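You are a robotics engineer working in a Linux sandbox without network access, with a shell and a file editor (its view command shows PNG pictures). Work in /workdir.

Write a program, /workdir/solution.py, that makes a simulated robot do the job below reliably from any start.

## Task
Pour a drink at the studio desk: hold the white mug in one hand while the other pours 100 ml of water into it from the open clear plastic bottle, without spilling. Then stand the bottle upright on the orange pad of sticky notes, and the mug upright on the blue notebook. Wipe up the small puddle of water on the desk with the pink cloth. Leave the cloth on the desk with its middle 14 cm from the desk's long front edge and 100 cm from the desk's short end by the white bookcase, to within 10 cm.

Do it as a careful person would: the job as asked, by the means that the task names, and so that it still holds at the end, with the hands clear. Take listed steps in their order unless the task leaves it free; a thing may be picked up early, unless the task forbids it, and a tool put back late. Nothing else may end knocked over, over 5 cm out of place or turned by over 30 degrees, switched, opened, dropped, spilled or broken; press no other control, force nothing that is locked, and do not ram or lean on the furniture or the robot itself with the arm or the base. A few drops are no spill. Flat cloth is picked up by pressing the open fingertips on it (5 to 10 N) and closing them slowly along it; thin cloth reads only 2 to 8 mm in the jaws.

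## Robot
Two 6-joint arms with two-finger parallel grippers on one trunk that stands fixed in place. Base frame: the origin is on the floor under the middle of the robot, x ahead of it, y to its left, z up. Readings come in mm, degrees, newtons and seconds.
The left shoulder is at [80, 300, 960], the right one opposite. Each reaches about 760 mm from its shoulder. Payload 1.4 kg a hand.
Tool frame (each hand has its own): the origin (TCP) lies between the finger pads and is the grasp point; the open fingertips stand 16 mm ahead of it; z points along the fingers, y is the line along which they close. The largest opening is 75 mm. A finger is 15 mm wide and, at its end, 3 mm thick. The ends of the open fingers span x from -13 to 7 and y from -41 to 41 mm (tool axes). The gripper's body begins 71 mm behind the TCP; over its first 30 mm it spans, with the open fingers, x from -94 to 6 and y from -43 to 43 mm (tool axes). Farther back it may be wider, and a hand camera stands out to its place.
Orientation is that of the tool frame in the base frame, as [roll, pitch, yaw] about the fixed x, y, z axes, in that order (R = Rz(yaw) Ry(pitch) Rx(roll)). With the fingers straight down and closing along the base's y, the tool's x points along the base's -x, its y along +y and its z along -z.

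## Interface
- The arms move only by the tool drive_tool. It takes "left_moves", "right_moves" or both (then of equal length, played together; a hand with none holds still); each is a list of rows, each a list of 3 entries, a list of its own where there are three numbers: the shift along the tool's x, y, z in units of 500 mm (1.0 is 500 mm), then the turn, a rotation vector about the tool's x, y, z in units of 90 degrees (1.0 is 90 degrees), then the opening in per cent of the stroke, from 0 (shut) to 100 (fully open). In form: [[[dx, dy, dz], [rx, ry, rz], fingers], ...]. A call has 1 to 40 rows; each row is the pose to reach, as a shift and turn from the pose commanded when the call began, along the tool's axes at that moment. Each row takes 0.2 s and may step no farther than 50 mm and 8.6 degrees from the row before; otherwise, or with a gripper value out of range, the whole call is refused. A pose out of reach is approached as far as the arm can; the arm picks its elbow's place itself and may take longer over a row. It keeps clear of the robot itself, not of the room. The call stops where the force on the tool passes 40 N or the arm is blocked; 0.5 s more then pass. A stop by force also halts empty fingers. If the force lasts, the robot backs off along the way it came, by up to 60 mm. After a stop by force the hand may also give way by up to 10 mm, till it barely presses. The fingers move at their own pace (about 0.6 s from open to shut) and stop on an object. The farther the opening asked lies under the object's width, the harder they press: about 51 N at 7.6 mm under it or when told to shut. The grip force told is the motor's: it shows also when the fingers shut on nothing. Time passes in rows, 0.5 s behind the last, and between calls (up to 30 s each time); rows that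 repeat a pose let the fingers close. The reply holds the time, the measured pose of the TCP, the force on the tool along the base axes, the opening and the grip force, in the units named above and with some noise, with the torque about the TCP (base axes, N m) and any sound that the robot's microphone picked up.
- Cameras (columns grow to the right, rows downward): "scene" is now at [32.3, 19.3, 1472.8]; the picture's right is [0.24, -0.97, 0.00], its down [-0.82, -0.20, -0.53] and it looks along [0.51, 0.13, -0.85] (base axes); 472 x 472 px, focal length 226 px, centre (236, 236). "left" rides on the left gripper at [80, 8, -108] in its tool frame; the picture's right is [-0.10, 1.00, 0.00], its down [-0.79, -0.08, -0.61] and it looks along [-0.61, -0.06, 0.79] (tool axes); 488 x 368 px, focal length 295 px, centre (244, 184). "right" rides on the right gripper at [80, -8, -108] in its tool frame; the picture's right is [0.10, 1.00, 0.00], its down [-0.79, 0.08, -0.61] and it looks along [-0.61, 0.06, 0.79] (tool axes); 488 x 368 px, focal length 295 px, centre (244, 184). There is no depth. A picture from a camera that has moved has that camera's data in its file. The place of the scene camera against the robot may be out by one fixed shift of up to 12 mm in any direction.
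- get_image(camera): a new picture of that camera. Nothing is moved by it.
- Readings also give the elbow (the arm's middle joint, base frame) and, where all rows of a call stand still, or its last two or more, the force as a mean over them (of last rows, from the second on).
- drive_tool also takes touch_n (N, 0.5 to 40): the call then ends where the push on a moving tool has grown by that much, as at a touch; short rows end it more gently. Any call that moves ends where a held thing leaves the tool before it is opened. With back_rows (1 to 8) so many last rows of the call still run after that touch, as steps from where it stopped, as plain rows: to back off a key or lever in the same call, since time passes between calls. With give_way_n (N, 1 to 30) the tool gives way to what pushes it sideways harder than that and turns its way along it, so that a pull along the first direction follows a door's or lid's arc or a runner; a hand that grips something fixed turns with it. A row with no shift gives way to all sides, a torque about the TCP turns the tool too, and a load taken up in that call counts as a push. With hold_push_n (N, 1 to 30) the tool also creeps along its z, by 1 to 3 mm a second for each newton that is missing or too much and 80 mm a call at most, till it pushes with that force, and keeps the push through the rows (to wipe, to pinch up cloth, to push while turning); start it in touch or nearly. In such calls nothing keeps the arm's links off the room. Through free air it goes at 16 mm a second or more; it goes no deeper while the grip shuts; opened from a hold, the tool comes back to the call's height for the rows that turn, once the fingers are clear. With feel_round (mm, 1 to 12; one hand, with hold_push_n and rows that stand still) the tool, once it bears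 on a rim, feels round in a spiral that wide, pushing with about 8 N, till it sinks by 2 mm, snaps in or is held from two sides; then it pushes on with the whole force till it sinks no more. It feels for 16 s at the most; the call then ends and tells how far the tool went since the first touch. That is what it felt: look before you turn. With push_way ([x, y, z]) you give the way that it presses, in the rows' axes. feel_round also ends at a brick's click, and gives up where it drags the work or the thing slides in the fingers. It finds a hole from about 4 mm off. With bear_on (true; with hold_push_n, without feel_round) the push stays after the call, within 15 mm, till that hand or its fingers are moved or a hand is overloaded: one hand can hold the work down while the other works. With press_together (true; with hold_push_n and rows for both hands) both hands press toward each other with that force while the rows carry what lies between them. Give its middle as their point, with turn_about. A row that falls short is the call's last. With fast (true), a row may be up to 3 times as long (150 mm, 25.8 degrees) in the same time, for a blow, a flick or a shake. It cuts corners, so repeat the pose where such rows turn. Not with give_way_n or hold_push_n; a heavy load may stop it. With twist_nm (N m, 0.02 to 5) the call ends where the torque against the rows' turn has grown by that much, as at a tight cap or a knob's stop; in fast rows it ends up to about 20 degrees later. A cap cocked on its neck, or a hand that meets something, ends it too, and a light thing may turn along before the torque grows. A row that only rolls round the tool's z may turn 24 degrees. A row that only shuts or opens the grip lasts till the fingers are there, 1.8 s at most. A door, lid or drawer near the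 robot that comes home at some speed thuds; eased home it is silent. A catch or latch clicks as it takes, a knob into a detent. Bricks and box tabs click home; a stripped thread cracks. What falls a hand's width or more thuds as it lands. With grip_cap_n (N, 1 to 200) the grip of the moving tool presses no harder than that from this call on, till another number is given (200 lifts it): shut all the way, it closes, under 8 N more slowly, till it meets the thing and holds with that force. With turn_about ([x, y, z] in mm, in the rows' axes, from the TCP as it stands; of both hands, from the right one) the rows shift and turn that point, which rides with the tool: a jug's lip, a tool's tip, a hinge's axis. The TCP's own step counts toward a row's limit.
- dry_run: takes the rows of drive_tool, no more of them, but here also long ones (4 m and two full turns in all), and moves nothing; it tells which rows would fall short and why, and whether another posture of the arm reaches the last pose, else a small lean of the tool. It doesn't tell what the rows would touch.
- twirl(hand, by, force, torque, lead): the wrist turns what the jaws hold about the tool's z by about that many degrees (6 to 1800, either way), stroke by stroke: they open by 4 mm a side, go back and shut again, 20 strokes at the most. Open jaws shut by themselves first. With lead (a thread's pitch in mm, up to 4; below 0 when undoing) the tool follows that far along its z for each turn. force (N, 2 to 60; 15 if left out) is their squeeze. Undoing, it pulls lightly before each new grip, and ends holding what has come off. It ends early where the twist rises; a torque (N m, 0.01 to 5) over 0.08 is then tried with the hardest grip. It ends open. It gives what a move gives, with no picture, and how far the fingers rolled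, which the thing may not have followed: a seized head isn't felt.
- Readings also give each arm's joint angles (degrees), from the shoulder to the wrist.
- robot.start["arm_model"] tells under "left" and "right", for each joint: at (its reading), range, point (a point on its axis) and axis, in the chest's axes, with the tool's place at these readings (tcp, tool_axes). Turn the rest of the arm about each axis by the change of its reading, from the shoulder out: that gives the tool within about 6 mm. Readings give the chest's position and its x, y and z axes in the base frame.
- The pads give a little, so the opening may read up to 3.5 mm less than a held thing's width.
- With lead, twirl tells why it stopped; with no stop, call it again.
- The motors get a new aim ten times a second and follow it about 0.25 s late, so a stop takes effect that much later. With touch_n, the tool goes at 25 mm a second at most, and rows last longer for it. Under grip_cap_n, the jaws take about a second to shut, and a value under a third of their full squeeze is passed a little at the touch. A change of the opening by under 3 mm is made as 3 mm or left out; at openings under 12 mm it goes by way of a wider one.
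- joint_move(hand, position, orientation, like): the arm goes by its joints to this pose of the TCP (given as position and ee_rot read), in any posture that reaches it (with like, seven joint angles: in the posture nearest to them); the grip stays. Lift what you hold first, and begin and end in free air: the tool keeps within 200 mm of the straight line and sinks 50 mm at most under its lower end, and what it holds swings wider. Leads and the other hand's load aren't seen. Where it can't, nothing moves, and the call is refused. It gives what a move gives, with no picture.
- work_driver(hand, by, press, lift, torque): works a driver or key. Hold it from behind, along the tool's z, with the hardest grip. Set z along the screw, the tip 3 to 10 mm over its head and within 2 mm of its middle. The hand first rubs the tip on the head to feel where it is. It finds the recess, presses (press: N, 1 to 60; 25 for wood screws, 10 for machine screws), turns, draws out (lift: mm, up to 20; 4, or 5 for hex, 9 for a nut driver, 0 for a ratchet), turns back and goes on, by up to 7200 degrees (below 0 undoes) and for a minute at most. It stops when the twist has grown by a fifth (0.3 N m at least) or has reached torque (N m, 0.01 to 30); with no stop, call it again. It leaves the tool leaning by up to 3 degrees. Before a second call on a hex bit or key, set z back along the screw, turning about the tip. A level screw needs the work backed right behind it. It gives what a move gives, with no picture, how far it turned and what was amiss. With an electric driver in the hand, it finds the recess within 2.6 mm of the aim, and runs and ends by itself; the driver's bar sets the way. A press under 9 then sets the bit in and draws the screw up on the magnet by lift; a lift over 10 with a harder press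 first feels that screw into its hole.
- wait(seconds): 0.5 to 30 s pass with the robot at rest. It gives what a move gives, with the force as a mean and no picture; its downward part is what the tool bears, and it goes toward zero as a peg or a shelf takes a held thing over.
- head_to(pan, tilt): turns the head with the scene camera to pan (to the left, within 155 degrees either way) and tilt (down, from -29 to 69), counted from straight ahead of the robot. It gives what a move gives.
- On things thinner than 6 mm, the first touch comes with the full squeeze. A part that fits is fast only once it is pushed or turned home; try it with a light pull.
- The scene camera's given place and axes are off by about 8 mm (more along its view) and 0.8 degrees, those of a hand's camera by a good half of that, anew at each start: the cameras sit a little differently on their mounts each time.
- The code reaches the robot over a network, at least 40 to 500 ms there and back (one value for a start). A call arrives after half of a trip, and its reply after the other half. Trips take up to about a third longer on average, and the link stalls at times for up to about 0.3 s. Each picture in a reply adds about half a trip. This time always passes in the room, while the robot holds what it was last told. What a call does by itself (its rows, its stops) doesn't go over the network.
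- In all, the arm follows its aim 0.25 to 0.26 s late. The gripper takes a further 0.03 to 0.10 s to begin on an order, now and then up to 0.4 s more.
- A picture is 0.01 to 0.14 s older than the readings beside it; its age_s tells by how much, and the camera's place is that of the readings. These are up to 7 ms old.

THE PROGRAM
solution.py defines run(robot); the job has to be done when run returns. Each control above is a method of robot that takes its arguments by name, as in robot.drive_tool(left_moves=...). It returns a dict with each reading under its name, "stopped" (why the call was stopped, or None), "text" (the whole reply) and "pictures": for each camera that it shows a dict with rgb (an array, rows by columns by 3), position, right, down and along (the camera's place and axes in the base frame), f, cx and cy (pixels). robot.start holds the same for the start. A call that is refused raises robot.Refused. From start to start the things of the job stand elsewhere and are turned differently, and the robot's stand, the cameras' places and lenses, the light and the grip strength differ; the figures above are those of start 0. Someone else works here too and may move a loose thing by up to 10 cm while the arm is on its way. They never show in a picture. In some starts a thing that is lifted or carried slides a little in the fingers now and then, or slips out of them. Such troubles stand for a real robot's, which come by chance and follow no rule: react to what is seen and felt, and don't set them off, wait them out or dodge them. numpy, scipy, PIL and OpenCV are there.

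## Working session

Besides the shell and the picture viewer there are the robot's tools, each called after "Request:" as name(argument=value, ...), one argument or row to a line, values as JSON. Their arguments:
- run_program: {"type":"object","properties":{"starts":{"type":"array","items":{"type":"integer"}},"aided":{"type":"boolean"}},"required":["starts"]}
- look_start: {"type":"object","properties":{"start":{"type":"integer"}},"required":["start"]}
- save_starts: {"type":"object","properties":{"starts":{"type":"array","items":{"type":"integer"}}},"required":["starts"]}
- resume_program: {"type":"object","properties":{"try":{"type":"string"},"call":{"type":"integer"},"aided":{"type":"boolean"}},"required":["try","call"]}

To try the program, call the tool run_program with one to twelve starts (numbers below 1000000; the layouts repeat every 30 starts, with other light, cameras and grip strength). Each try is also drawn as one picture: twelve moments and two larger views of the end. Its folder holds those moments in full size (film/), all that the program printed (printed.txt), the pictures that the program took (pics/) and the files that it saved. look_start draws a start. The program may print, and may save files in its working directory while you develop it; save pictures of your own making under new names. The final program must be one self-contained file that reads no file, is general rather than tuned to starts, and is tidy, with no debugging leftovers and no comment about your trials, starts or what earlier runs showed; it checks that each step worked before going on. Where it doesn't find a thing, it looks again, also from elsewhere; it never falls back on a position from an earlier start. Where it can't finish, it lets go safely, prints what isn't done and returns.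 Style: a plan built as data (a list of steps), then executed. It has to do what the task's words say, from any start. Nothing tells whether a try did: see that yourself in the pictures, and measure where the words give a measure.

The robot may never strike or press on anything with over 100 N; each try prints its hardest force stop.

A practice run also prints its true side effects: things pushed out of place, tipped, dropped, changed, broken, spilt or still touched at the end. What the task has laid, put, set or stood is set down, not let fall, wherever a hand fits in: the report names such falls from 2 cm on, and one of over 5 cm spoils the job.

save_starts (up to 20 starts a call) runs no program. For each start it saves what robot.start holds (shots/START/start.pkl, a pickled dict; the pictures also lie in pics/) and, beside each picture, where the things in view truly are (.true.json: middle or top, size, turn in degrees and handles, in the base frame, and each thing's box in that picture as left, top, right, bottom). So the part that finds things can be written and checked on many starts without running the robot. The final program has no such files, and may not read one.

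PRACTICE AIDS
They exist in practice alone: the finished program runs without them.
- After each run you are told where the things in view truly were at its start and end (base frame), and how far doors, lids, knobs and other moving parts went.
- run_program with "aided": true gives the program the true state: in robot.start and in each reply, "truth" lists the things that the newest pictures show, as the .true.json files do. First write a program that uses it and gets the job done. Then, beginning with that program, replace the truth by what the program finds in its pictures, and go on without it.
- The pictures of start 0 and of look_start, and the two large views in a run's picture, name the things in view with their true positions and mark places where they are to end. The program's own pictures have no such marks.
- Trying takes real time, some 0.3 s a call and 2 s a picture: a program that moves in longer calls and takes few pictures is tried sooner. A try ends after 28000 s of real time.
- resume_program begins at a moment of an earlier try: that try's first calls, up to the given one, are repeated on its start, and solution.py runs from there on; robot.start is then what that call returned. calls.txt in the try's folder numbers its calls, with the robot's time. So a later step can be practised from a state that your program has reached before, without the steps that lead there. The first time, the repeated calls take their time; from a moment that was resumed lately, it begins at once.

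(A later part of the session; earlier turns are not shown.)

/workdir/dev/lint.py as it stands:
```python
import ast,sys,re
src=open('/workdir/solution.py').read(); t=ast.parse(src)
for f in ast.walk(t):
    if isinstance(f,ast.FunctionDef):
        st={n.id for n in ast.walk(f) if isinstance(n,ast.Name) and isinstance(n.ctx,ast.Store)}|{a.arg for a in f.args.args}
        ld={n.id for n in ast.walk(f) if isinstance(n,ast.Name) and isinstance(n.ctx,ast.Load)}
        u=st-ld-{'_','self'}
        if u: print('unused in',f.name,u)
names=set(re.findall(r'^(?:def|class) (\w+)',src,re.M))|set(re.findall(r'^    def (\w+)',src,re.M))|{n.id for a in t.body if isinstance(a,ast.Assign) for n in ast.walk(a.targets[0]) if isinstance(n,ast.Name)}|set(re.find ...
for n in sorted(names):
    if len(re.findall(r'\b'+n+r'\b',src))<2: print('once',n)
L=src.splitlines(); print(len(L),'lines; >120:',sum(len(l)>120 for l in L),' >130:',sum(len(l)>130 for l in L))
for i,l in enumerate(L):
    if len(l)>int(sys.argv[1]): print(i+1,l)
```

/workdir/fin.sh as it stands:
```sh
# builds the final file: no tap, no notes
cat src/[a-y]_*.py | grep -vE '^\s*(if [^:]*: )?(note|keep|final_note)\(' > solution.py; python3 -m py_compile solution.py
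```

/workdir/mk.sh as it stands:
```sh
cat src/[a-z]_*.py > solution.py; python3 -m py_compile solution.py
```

```bash
cd /workdir && sh mk.sh; python3 dev/rep.py 25 | grep -v '^   ' | cut -c1-330; grep -h -E " at \[" runs/02[5-7]*/notes.txt | sed 's/.*\] \([0-9.]*\) \[.*/\1/' | sort -n | tr '\n' ' '; echo; grep -h " down " runs/02[5-7]*/notes.txt | sed 's/.* down \([a-z]*\) \[\(.*\)\] \[.*/\1 \2/' | awk '{printf "%s:%s ",substr($1,1,1),$4}'
```

```text
== 123 | grasp ['118.93 90'] | stood ['-29.08', '-73.2'] | pud ['0.59 0.31'] ['0.15'] | laid ['13.8 -8.7 10. ']
  pour 88:14 89:27 90:58 90:56 91:75 91:88 91:84 92:91 92:99 88:97 92:107 88:101 -> ['100.06'] final ['101.98 0.75 0.64 0.64'] pushed 1.7 neck min 0.41 mug min 0.61 bottle min 0.43
== 125 | grasp ['106.39 90', '46.65 90'] | stood ['-35.73', '-66.56'] | pud ['0.53 0.25'] ['0.12'] | laid ['10.5 -8.9 10. ']
  pour 87:16 88:38 88:51 89:72 89:67 90:87 90:93 90:95 90:96 90:104 87:101 -> ['103.91'] final ['108.72 0.3 0.75 0.75'] pushed 1.6 neck min 0.64 mug min 0.63 bottle min 0.43
== 128 | grasp ['108.68 90'] | stood ['-29.6', '-72.51'] | pud ['0.59 0.21'] ['0.11'] | laid [' 32.8 -32.   10. ']
  pour 87:19 88:33 89:55 89:71 89:76 89:87 89:85 90:92 90:95 90:95 90:93 90:101 87:98 -> ['99.1'] final ['97.17 0.69 0.78 0.78'] pushed 1.5 neck min 0.64 mug min 0.68 bottle min 0.44
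== 129 | grasp ['107.93 90'] | stood ['-33.45', '-70.62'] | pud ['0.53 0.32'] ['0.16'] | laid [' 25.1 -36.5  10. ']
  pour 86:14 87:37 87:63 87:64 88:71 89:84 89:88 89:91 89:98 85:92 89:101 85:93 89:93 89:104 86:95 89:96 89:105 86:101 -> ['99.1'] final ['100.06 0.71 0.66 0.66'] pushed 1.4 neck min 0.67 mug min 0.61 bottle min 0.49
== 131 | grasp ['105.9 90'] | stood ['-27.85', '-71.44'] | pud ['0.51 0.32', '0.66 0.35'] ['0.16'] | laid [' 28.7 -30.3  10. ']
  pour 87:14 88:36 89:52 89:72 89:85 89:77 90:96 86:95 90:95 90:99 87:98 -> ['97.17'] final ['94.29 0.32 0.74 0.74'] pushed 1.3 neck min 0.62 mug min 0.64 bottle min 0.49
== 133 | grasp ['146.53 90'] | stood ['-31.52', '-44.85'] | pud ['0.45 0.26', '0.6 0.32'] ['0.15'] | laid [' 25.6 -15.3  10. ']
  pour 90:20 91:32 92:55 92:60 93:71 93:79 93:81 93:96 90:94 93:99 90:97 93:96 94:96 94:104 90:102 -> ['100.06'] final ['102.95 0.77 0.59 0.59'] pushed 2.2 neck min 0.68 mug min 0.58 bottle min 0.47
== 140 | grasp ['155.1 90'] | stood ['-35.34', '-70.97'] | pud ['0.49 0.23'] ['0.11'] | laid [' 6.1 -1.4 10. ']
  pour 87:20 88:30 89:47 89:76 89:70 90:88 90:95 90:100 87:95 90:95 91:100 87:95 91:104 87:101 -> ['101.02'] final ['99.1 0.67 0.78 0.78'] pushed 1.8 neck min 0.7 mug min 0.67 bottle min 0.52
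== 142 | grasp ['165.35 90'] | stood ['-33.98', '-63.87'] | pud ['0.57 0.18'] ['0.14'] | laid [' 17.4 -17.5  10. ']
  pour 89:29 89:44 90:59 90:66 91:74 91:78 91:93 88:95 91:94 92:104 88:95 92:95 92:106 88:100 -> ['99.1'] final ['97.17 0.59 0.73 0.73'] pushed 1.5 neck min 0.58 mug min 0.61 bottle min 0.53
== 143 | grasp ['121.01 90', '105.6 70', '109.48 90'] | stood ['-33.91', '-71.25'] | pud ['0.51 0.25'] ['0.13'] | laid ['60.2 -8.5 10. ']
  pour 87:14 88:32 89:46 89:67 89:78 89:84 90:86 90:89 90:94 90:104 87:102 -> ['99.1'] final ['100.06 0.54 0.76 0.76'] pushed 1.8 neck min 0.51 mug min 0.69 bottle min 0.47
== 145 | grasp ['85.3 80'] | stood ['-32.23', '-71.34'] | pud ['0.53 0.27'] ['0.13'] | laid ['33.  -6.1 10. ']
  pour 89:43 89:49 90:63 90:68 91:82 91:84 91:90 91:95 91:97 91:98 91:103 88:100 -> ['100.06'] final ['100.06 0.68 0.79 0.79'] pushed 1.5 neck min 0.7 mug min 0.73 bottle min 0.56
== 146 | grasp ['102.92 90'] | stood ['42.22'] | pud [] [] | laid []
  pour 89:17 90:25 91:56 91:74 91:71 92:80 92:89 92:89 92:99 89:93 92:100 89:96 92:101 89:97 92:99 89:101 -> ['100.06'] final ['100.06 0.67 0.9 0.9'] pushed 1.4 neck min 0.43 mug min 0.72 bottle min 0.16
== 149 | grasp ['111.68 90'] | stood ['-28.74', '-69.48'] | pud ['0.61 0.25'] ['0.18'] | laid [' 32.4 -20.9  10. ']
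  pour 87:21 88:43 88:63 88:67 89:76 89:84 89:85 89:88 89:99 86:95 89:99 86:95 89:98 89:101 86:100 -> ['98.14'] final ['99.1 0.6 0.74 0.74'] pushed 1.8 neck min 0.71 mug min 0.68 bottle min 0.54
0.14 0.16 0.16 0.16 0.16 0.17 0.18 0.5 0.5 0.5 0.51 0.51 0.52 0.52 0.52 0.53 0.54 0.57 0.58 0.59 0.59 0.6 0.61 0.61 0.63 0.64 0.75 0.76 0.78 0.78 0.8 0.82 0.84 0.84 0.84 0.84 0.84 0.85 0.86 0.86 0.87 0.87 0.97 0.98 
b:1.6 m:-0.1 b:1.1 m:-2.5 b:0. m:-0.8 b:1.4 m:-1.7 b:2. m:-1.7 b:2.1 m:-0.8 b:4.2 m:0.1 b:0.7 m:-1.5 m:-0.6 b:1.6 m:-0.9 b:1.3 m:3. b:29.8 m:-1.1 b:-0.5 m:1.8 b:1.4 m:-0.2 b:2.6 m:-1.3 b:1.1 m:0.7 b:5.3 b:0.3 m:-2.1 
```

```bash
cd /workdir && sh fin.sh; python3 dev/lint.py 120; grep -nE 'note\(|keep\(|off\(|TAP' solution.py; wc -l solution.py; md5sum solution.py; ls runs
```

```text
1594 lines; >120: 0  >130: 0
1594 solution.py
221b12eedd02bb4a4066c0011221ad0f  solution.py
003_start0
004_start1
004_start11
004_start20
004_start23
004_start5
004_start7
005_start20
005_start5
005_start7
006_start0
007_start0
008_start0
009_start0
010_start0
011_start0
012_start0
013_start11
013_start20
013_start5
013_start7
014_start20
014_start5
015_start11
015_start13
015_start2
015_start5
016_start21
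016_start3
016_start7
016_start8
017_start18
017_start22
017_start23
017_start25
017_start26
017_start4
017_start6
017_start9
018_start6
019_start25
020_start23
021_start61
021_start70
021_start72
021_start74
021_start75
021_start76
021_start77
021_start79
021_start84
021_start87
021_start88
021_start89
022_start61
022_start72
023_start102
023_start108
023_start110
023_start111
023_start114
023_start120
023_start91
023_start92
023_start93
023_start94
023_start96
023_start97
024_start110
025_start123
025_start125
025_start128
025_start129
025_start131
025_start133
025_start140
025_start142
025_start143
025_start145
025_start146
025_start149
026_start123
026_start146
026_start149
027_start146
```

```bash
cd /workdir && sed -n 1,420p solution.py
```

```text
"""Pour a drink at the studio desk, put bottle and mug in their places, and wipe up the puddle.

Lengths are in mm and angles in degrees; a pose is a 4 x 4 matrix in the robot's base frame.
The left hand holds the mug by its rim, so that its camera sees the water rise; the right hand pours.
"""
import copy
from collections import namedtuple
from contextlib import suppress
from itertools import cycle

import cv2
import numpy as np
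from scipy.spatial.transform import Rotation as Rot

DESK_Z = 750.0
MUG_R, MUG_INNER, MUG_H, MUG_FLOOR = 39.0, 35.0, 95.0, 6.0
BOTTLE_R, BOTTLE_H = 32.0, 213.0
LABEL = (65.2, 114.5)
RING_R, RING_INNER, RING = 14.7, 13.4, (198.8, 201.7)
PAD = (76.0, 76.0, 10.0)
NOTEBOOK = (148.0, 210.0, 17.0)
STROKE = 75.0
WORK_AREA = np.array([560.0, 0.0, 0.0])
UP = np.array([0.0, 0.0, 1.0])


class Trouble(Exception):
    """A step did not work."""


# ---------------------------------------------------------------- geometry

def normed(v):
    return v / np.maximum(np.linalg.norm(v, axis=-1, keepdims=True), 1e-9)


def length(v):
    return float(np.linalg.norm(v))


def at(point, z):
    return np.array([point[0], point[1], z], float)


def toward(angle):
    return np.array([np.cos(np.radians(angle)), np.sin(np.radians(angle)), 0.0])


def bearing(v):
    return float(np.degrees(np.arctan2(v[1], v[0])))


def wrapped(angle):
    return (angle + 180) % 360 - 180


def lean_of(axis):
    return float(np.degrees(np.arccos(np.clip(axis[2], -1, 1))))


def turn(vector):
    return cv2.Rodrigues(np.radians(np.asarray(vector, float)))[0]


def turn_of(R):
    return Rot.from_matrix(R).as_rotvec(degrees=True)


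def upright(axis):
    """The least turn that sets an axis upright."""
    return turn(normed(np.cross(axis, UP)) * lean_of(axis))


def pose(R, p):
    T = np.eye(4)
    T[:3, :3], T[:3, 3] = R, p
    return T


def placed(T, points):
    return np.asarray(points, float) @ T[:3, :3].T + T[:3, 3]


def shifted(T, shift):
    return pose(T[:3, :3], T[:3, 3] + shift)


def backed(T, distance):
    return shifted(T, -distance * T[:3, 2])


def between(A, B, share):
    R = turn(share * turn_of(B[:3, :3] @ A[:3, :3].T)) @ A[:3, :3]
    return pose(R, A[:3, 3] + share * (B[:3, 3] - A[:3, 3]))


def apart(A, B):
    """The shift and the turn between two poses."""
    return length(B[:3, 3] - A[:3, 3]), length(turn_of(B[:3, :3] @ A[:3, :3].T))


def pointing(heading, pitch=90.0):
    """Tool axes with the fingers along a heading, pitched below the horizon, and the camera behind or under them."""
    return turn(heading * UP) @ turn([0, pitch - 90, 0]) @ np.diag([-1.0, 1.0, -1.0])


# ---------------------------------------------------------------- arms and their errors

class Arm:
    """One arm's chain of joints. Its error is an offset of each joint and a shift of the whole."""

    TURNING = [0, 1, 3, 4, 5, 6]
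    STRETCHED_ELBOW = 19.0

    def __init__(self, start, hand):
        model, chest = start["arm_model"][hand], np.array(start["chest position"])
        self.home = np.array(model["at"])[self.TURNING]
        self.range = np.array(model["range"])[self.TURNING]
        self.points = np.array(model["point"])[self.TURNING] + chest
        self.axes = normed(np.array(model["axis"])[self.TURNING])
        self.home_tool = pose(Rot.from_matrix(np.array(model["tool_axes"]).T).as_matrix(), model["tcp"] + chest)
        self.foot = at(self.points[0], 0)
        self.error = np.zeros(9)
        home_miss = np.column_stack([np.radians(np.cross(self.axes, self.home_tool[:3, 3] - self.points)).T, np.eye(3)])
        self.prior = np.vstack([np.diag(1 / np.array([1.2, 1.6, 1.0, 4.0, 2.2, 2.8, 15, 15, 15])), home_miss / 4.5])

    def chain(self, joints, error):
        """The tool's pose, and a point on and the direction of each joint's axis."""
        R, p, points, axes = np.eye(3), error[6:], [], []
        for point, axis, angle in zip(self.points, self.axes, joints + error[:6] - self.home):
            points.append(R @ point + p)
            axes.append(R @ axis)
            R = R @ turn(axis * angle)
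            p = points[-1] - R @ point
        return pose(R, p) @ self.home_tool, np.array(points), np.array(axes)

    def tool(self, joints):
        return self.chain(joints, self.error)[0]

    def as_read(self, joints):
        return self.chain(joints, np.zeros(9))[0]

    def reach(self, goal, near=None, margin=0.5, error=None):
        """The joint readings that bring the tool nearest to a pose, and by how much it misses."""
        joints = np.array(self.home if near is None else near, float)
        low, high = self.range[:, 0] + margin, self.range[:, 1] - margin
        low[2] = self.STRETCHED_ELBOW + margin
        for _ in range(40):
            T, points, axes = self.chain(joints, self.error if error is None else error)
            miss = np.r_[goal[:3, 3] - T[:3, 3], 100 * cv2.Rodrigues(goal[:3, :3] @ T[:3, :3].T)[0].ravel()]
            J = np.vstack([np.cross(axes, T[:3, 3] - points).T, 100 * axes.T])
            step = J.T @ miss
            for _ in range(2):
                J = J * ~(((joints <= low) & (step < 0)) | ((joints >= high) & (step > 0)))
                step = np.degrees(np.linalg.solve(J.T @ J + 30 * np.eye(6), J.T @ miss))
            last, joints = joints, np.clip(joints + step * min(1, 20 / max(np.abs(step).max(), 1e-9)), low, high)
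            if np.abs(joints - last).max() < 0.005:
                break
        return joints, length(miss)

    def can_reach(self, goal, margin=2.0):
        return self.reach(goal, margin=margin)[1] < 0.5


class Head:
    """The scene camera. Its error is a turn on its mount and a shift."""

    def __init__(self):
        self.error = np.zeros(6)
        self.prior = np.diag(1 / np.array([0.6, 0.6, 0.6, 9, 9, 9]))

    def view_of(self, picture):
        given = camera_pose(picture)
        return View(picture, self.chain(given, self.error)[0], "scene", given)

    def chain(self, given, error):
        T = pose(given[:3, :3] @ turn(error[:3]), given[:3, 3] + error[3:])
        return T, np.tile(T[:3, 3], (3, 1)), T[:3, :3].T


Sighting = namedtuple("Sighting", "camera reading centre axis weights lean spot")


class Survey:
    """Fits the errors of the arms and the scene camera to all sightings of things that stand upright on the desk."""

    PRICE_OF_MOVE = 45.0

    def __init__(self, carriers):
        self.carriers = carriers
        self.sightings = []
        self.spots = []
        self.spot_of = {}
        self.expected = {}

    def expect(self, name, place):
        """A thing has been moved; it should now stand about here."""
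        self.spot_of.pop(name, None)
        self.expected[name] = place

    def place(self, name):
        return np.array(self.spots[self.spot_of[name]] if name in self.spot_of else self.expected.get(name, WORK_AREA))

    def add(self, name, view, centre, axis, level, lean):
        """Take in a sighting; a thing that is not where it was counts as moved."""
        T = self.carriers[view.camera].chain(view.reading, self.carriers[view.camera].error)[0]
        sight, distance = normed(centre - view.p), length(centre - view.p)
        along_sight = np.outer(sight, sight)
        weights = ((np.eye(3) - along_sight) / (1.2 + 0.5 * distance / view.f)
                   + along_sight / (1.2 + (distance / 180) ** 3))
        new = Sighting(view.camera, view.reading, placed(np.linalg.inv(T), centre), axis @ T[:3, :3], weights, lean,
                       len(self.spots))
        choices = [(new, self.spots + [at(centre, level)], self.PRICE_OF_MOVE)]
        if name in self.spot_of:
            spots = [at(spot, level) if k == self.spot_of[name] else spot for k, spot in enumerate(self.spots)]
            choices.append((new._replace(spot=self.spot_of[name]), spots, 0.0))
        fits = [(*self.fit(self.sightings + [sighting], spots), sighting, price) for sighting, spots, price in choices]
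        _, errors, self.spots, sighting, _ = min(fits, key=lambda fit: fit[0] + fit[4])
        for camera, error in errors.items():
            self.carriers[camera].error = error
        self.sightings.append(sighting)
        self.spot_of[name] = sighting.spot

    def fit(self, sightings, spots):
        sizes = np.cumsum([0] + [len(carrier.error) for carrier in self.carriers.values()])
        part = {camera: slice(*sizes[i:i + 2]) for i, camera in enumerate(self.carriers)}
        x = np.concatenate([carrier.error for carrier in self.carriers.values()] + [spot[:2] for spot in spots])
        for _ in range(4):
            rows, misses = [], []
            for camera, carrier in self.carriers.items():
                rows.append(np.zeros((len(carrier.prior), len(x))))
                rows[-1][:, part[camera]] = carrier.prior
                misses.append(carrier.prior @ x[part[camera]])
            for seen in sightings:
                T, points, axes = self.carriers[seen.camera].chain(seen.reading, x[part[seen.camera]])
                centre, axis = placed(T, seen.centre), T[:3, :3] @ seen.axis
                spot = slice(sizes[-1] + 2 * seen.spot, sizes[-1] + 2 * seen.spot + 2)
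                lean_miss = np.degrees(axis[:2]) / seen.lean
                trust = (1 + lean_miss @ lean_miss / 4) ** -0.5
                J = np.zeros((5, len(x)))
                moves = np.column_stack([np.radians(np.cross(axes, centre - points)).T, np.eye(3)])
                J[:3, part[seen.camera]] = seen.weights @ moves
                J[3:, part[seen.camera]] = np.pad(np.cross(axes, axis).T[:2], ((0, 0), (0, 3))) * trust / seen.lean
                J[:3, spot] = -seen.weights[:, :2]
                rows.append(J)
                misses.append(np.r_[seen.weights @ (centre - at(x[spot], spots[seen.spot][2])), trust * lean_miss])
            J, miss = np.vstack(rows), np.concatenate(misses)
            step = np.linalg.solve(J.T @ J, -J.T @ miss)
            x = x + step
        spots = [at(xy, spot[2]) for xy, spot in zip(x[sizes[-1]:].reshape(-1, 2), spots)]
        return length(miss + J @ step) ** 2, {camera: x[part[camera]] for camera in part}, spots


# ---------------------------------------------------------------- pictures

def paint(red_green, green_blue, spread):
    """A feature that is the brightness where the colour is the given one."""
    def feature(r, g, b):
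        off = (r - g - red_green) ** 2 + (g - b - green_blue) ** 2
        return np.exp(np.maximum(r, b) - 0.5 * (off / spread ** 2) ** 2) / 140
    return feature


FEATURES = {
    "light": lambda r, g, b: 0.6 * r + 0.4 * g,
    "orange": lambda r, g, b: np.minimum(r - b, 4 * (r - g) + 0.15),
    "green": lambda r, g, b: g - 0.5 * np.maximum(r, b) - 0.5 * r,
    "warm": lambda r, g, b: r - b,
    "water": lambda r, g, b: b - 0.6 * r,
    "pad": paint(0.25, 0.33, 0.17),
    "notebook": paint(-0.54, -0.55, 0.24),
    "cloth": paint(0.22, -0.15, 0.15),
}


def camera_pose(picture):
    axes = np.array([picture["right"], picture["down"], picture["along"]], float).T
    return pose(Rot.from_matrix(axes).as_matrix(), picture["position"])


class View:
    """One picture, the pose of its camera, and which of its pixels the hand leaves open."""

    def __init__(self, picture, T, camera, reading):
        self.rgb = np.asarray(picture["rgb"])
        self.R, self.p = T[:3, :3], T[:3, 3]
        self.camera, self.reading = camera, reading
        self.f = float(picture["f"])
        self.c = np.array([picture["cx"], picture["cy"]], float) - 0.5
        self.open = np.ones(self.rgb.shape[:2], np.float32)
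        self.cache = {}

    def feature(self, name, blur):
        if blur not in self.cache:
            smooth = cv2.GaussianBlur(self.rgb.astype(np.float32), (0, 0), blur)
            self.cache[blur] = np.log(smooth + 12).transpose(2, 0, 1)
        if (name, blur) not in self.cache:
            self.cache[name, blur] = FEATURES[name](*self.cache[blur]).astype(np.float32)
        return self.cache[name, blur]

    def project(self, points):
        local = (points - self.p) @ self.R
        return self.c + self.f * local[..., :2] / np.maximum(local[..., 2:], 5.0)

    def on_level(self, uv, z):
        uv = (np.asarray(uv, float) - self.c) / self.f
        ray = np.concatenate([uv, np.ones_like(uv[..., :1])], -1) @ self.R.T
        return self.p + ray * (z - self.p[2]) / np.minimum(ray[..., 2:], -1e-3)

    def hull(self, points):
        mask = np.zeros_like(self.open)
        pixels = np.round(np.clip(self.project(points), -3000, 3000)).astype(np.int32)
        cv2.fillConvexPoly(mask, cv2.convexHull(pixels), 1.0)
        return mask

    def without(self, bodies):
        """The same view with the pixels closed that these sets of points cover."""
        view = copy.copy(self)
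        for points in bodies:
            view.open = view.open * (1 - self.hull(points))
        return view

    def hide_hand(self, tool, width):
        finger = np.array([(6, -1, 18), (-9, -1, 18), (6, 5, 18), (8, 8, -15), (8, 19, -55), (8, -1, -55),
                           (-61, -1, -47)]) + (0, width / 2, 0)
        body = [(x, side * (width / 2 + 19), z)
                for x, z in ((6, -56), (6, -90), (-60, -47), (-94, -71)) for side in (-1, 1)]
        for part in (body, finger, finger * (1, -1, 1)):
            self.open *= 1 - self.hull(placed(tool, part))

    def pixel_at(self, point):
        return length(point - self.p) / self.f


def sample(image, uv, outside=cv2.BORDER_REPLICATE):
    flat = np.ascontiguousarray(uv.reshape(-1, uv.shape[-2], 2), np.float32)
    values = cv2.remap(image, flat, None, cv2.INTER_LINEAR, borderMode=outside)
    return values.reshape(uv.shape[:-1] + image.shape[2:])


class Outline:
    """Edge points of a model; across each, one feature rises (with a contrast below 0: rises or falls)."""

    def __init__(self):
        self.parts = []

    def add(self, points, way, feature, contrast, weight=1.0):
        self.parts.append((points, normed(np.broadcast_to(way, points.shape)), feature, contrast, weight))
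        return self

    def score(self, view, R, p, blur):
        """For each of many poses: how well the points that are in view lie on their edges."""
        total = in_view = 0
        for points, way, feature, contrast, weight in self.parts:
            world = points @ R.transpose(0, 2, 1) + p[:, None]
            uv = view.project(world)
            step = normed(view.project(world + way @ R.transpose(0, 2, 1)) - uv) * (0.4 + blur)
            image = view.feature(feature, blur)
            rise = (sample(image, uv + step) - sample(image, uv - step)) / abs(contrast)
            rise = rise if contrast > 0 else np.abs(rise)
            seen = weight * sample(view.open, uv, cv2.BORDER_CONSTANT)
            total = total + (seen * rise / np.sqrt(1 + np.abs(rise) ** 1.5)).sum(1)
            in_view = in_view + seen.sum(1)
        count = sum(len(part[0]) * part[4] for part in self.parts)
        return total / (0.4 * count + 0.6 * in_view)


def climb(score, start, spread, blurs, prior=None, rounds=7, count=240):
    """Cross-entropy search for the best parameters, from coarse to fine."""
    rng = np.random.default_rng(0)
    best = np.array(start, float)
    cov = np.diag(np.square(spread))
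    for blur in blurs:
        for _ in range(rounds):
            root = np.linalg.cholesky(cov + 1e-8 * np.eye(len(best)))
            tries = best + rng.standard_normal((count, len(best))) @ root.T
            values = score(tries, blur)
            if prior is not None:
                values = values - 0.004 * (((tries - start) / prior) ** 2).sum(1)
            elite = tries[np.argsort(-values)[:count // 8]]
            cov = 0.25 * cov + 0.75 * (elite - best).T @ (elite - best) / len(elite)
            best = elite.mean(0)
        cov = 2 * cov + np.diag(np.square(spread)) * 0.01
    return best, float(score(best[None], blurs[-1])[0])


def grid(centre, reach, step, levels=(0.0,)):
    ticks = np.arange(-(reach // step), reach // step + 1) * step
    offsets = np.stack(np.meshgrid(ticks, ticks, levels), -1).reshape(-1, 3)
    return centre + offsets[np.linalg.norm(offsets[:, :2], axis=1) <= reach]


def peaks(places, values, gap, count):
    found, values = [], values.copy()
    for _ in range(count):
        found.append(places[np.argmax(values)])
        values[np.linalg.norm(places - found[-1], axis=1) < gap] = -np.inf
    return found


def around(radius, z, first=-180, last=180, count=24):
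    angle = np.radians(first + (last - first) * (np.arange(count) + 0.5) / count)
    out = np.stack([np.cos(angle), np.sin(angle), 0 * angle], 1)
    return out * radius + [0, 0, z], out


def flanks(radius, low, high, distance, count):
    angle = np.arccos(min(radius / distance, 0.9))
    out = np.repeat([[np.cos(angle), np.sin(angle), 0], [np.cos(angle), -np.sin(angle), 0]], count, 0)
    return out * radius + np.outer(np.tile(np.linspace(low, high, count), 2), UP), out


def facing(centres, axes, eye):
    """Frames of round things: z along the axis, x toward the eye."""
    z = normed(np.broadcast_to(axes, np.shape(centres)))
    y = normed(np.cross(z, eye - centres))
    return np.stack([np.cross(y, z), y, z], -1)


def seen_from(view, centre, axis):
```

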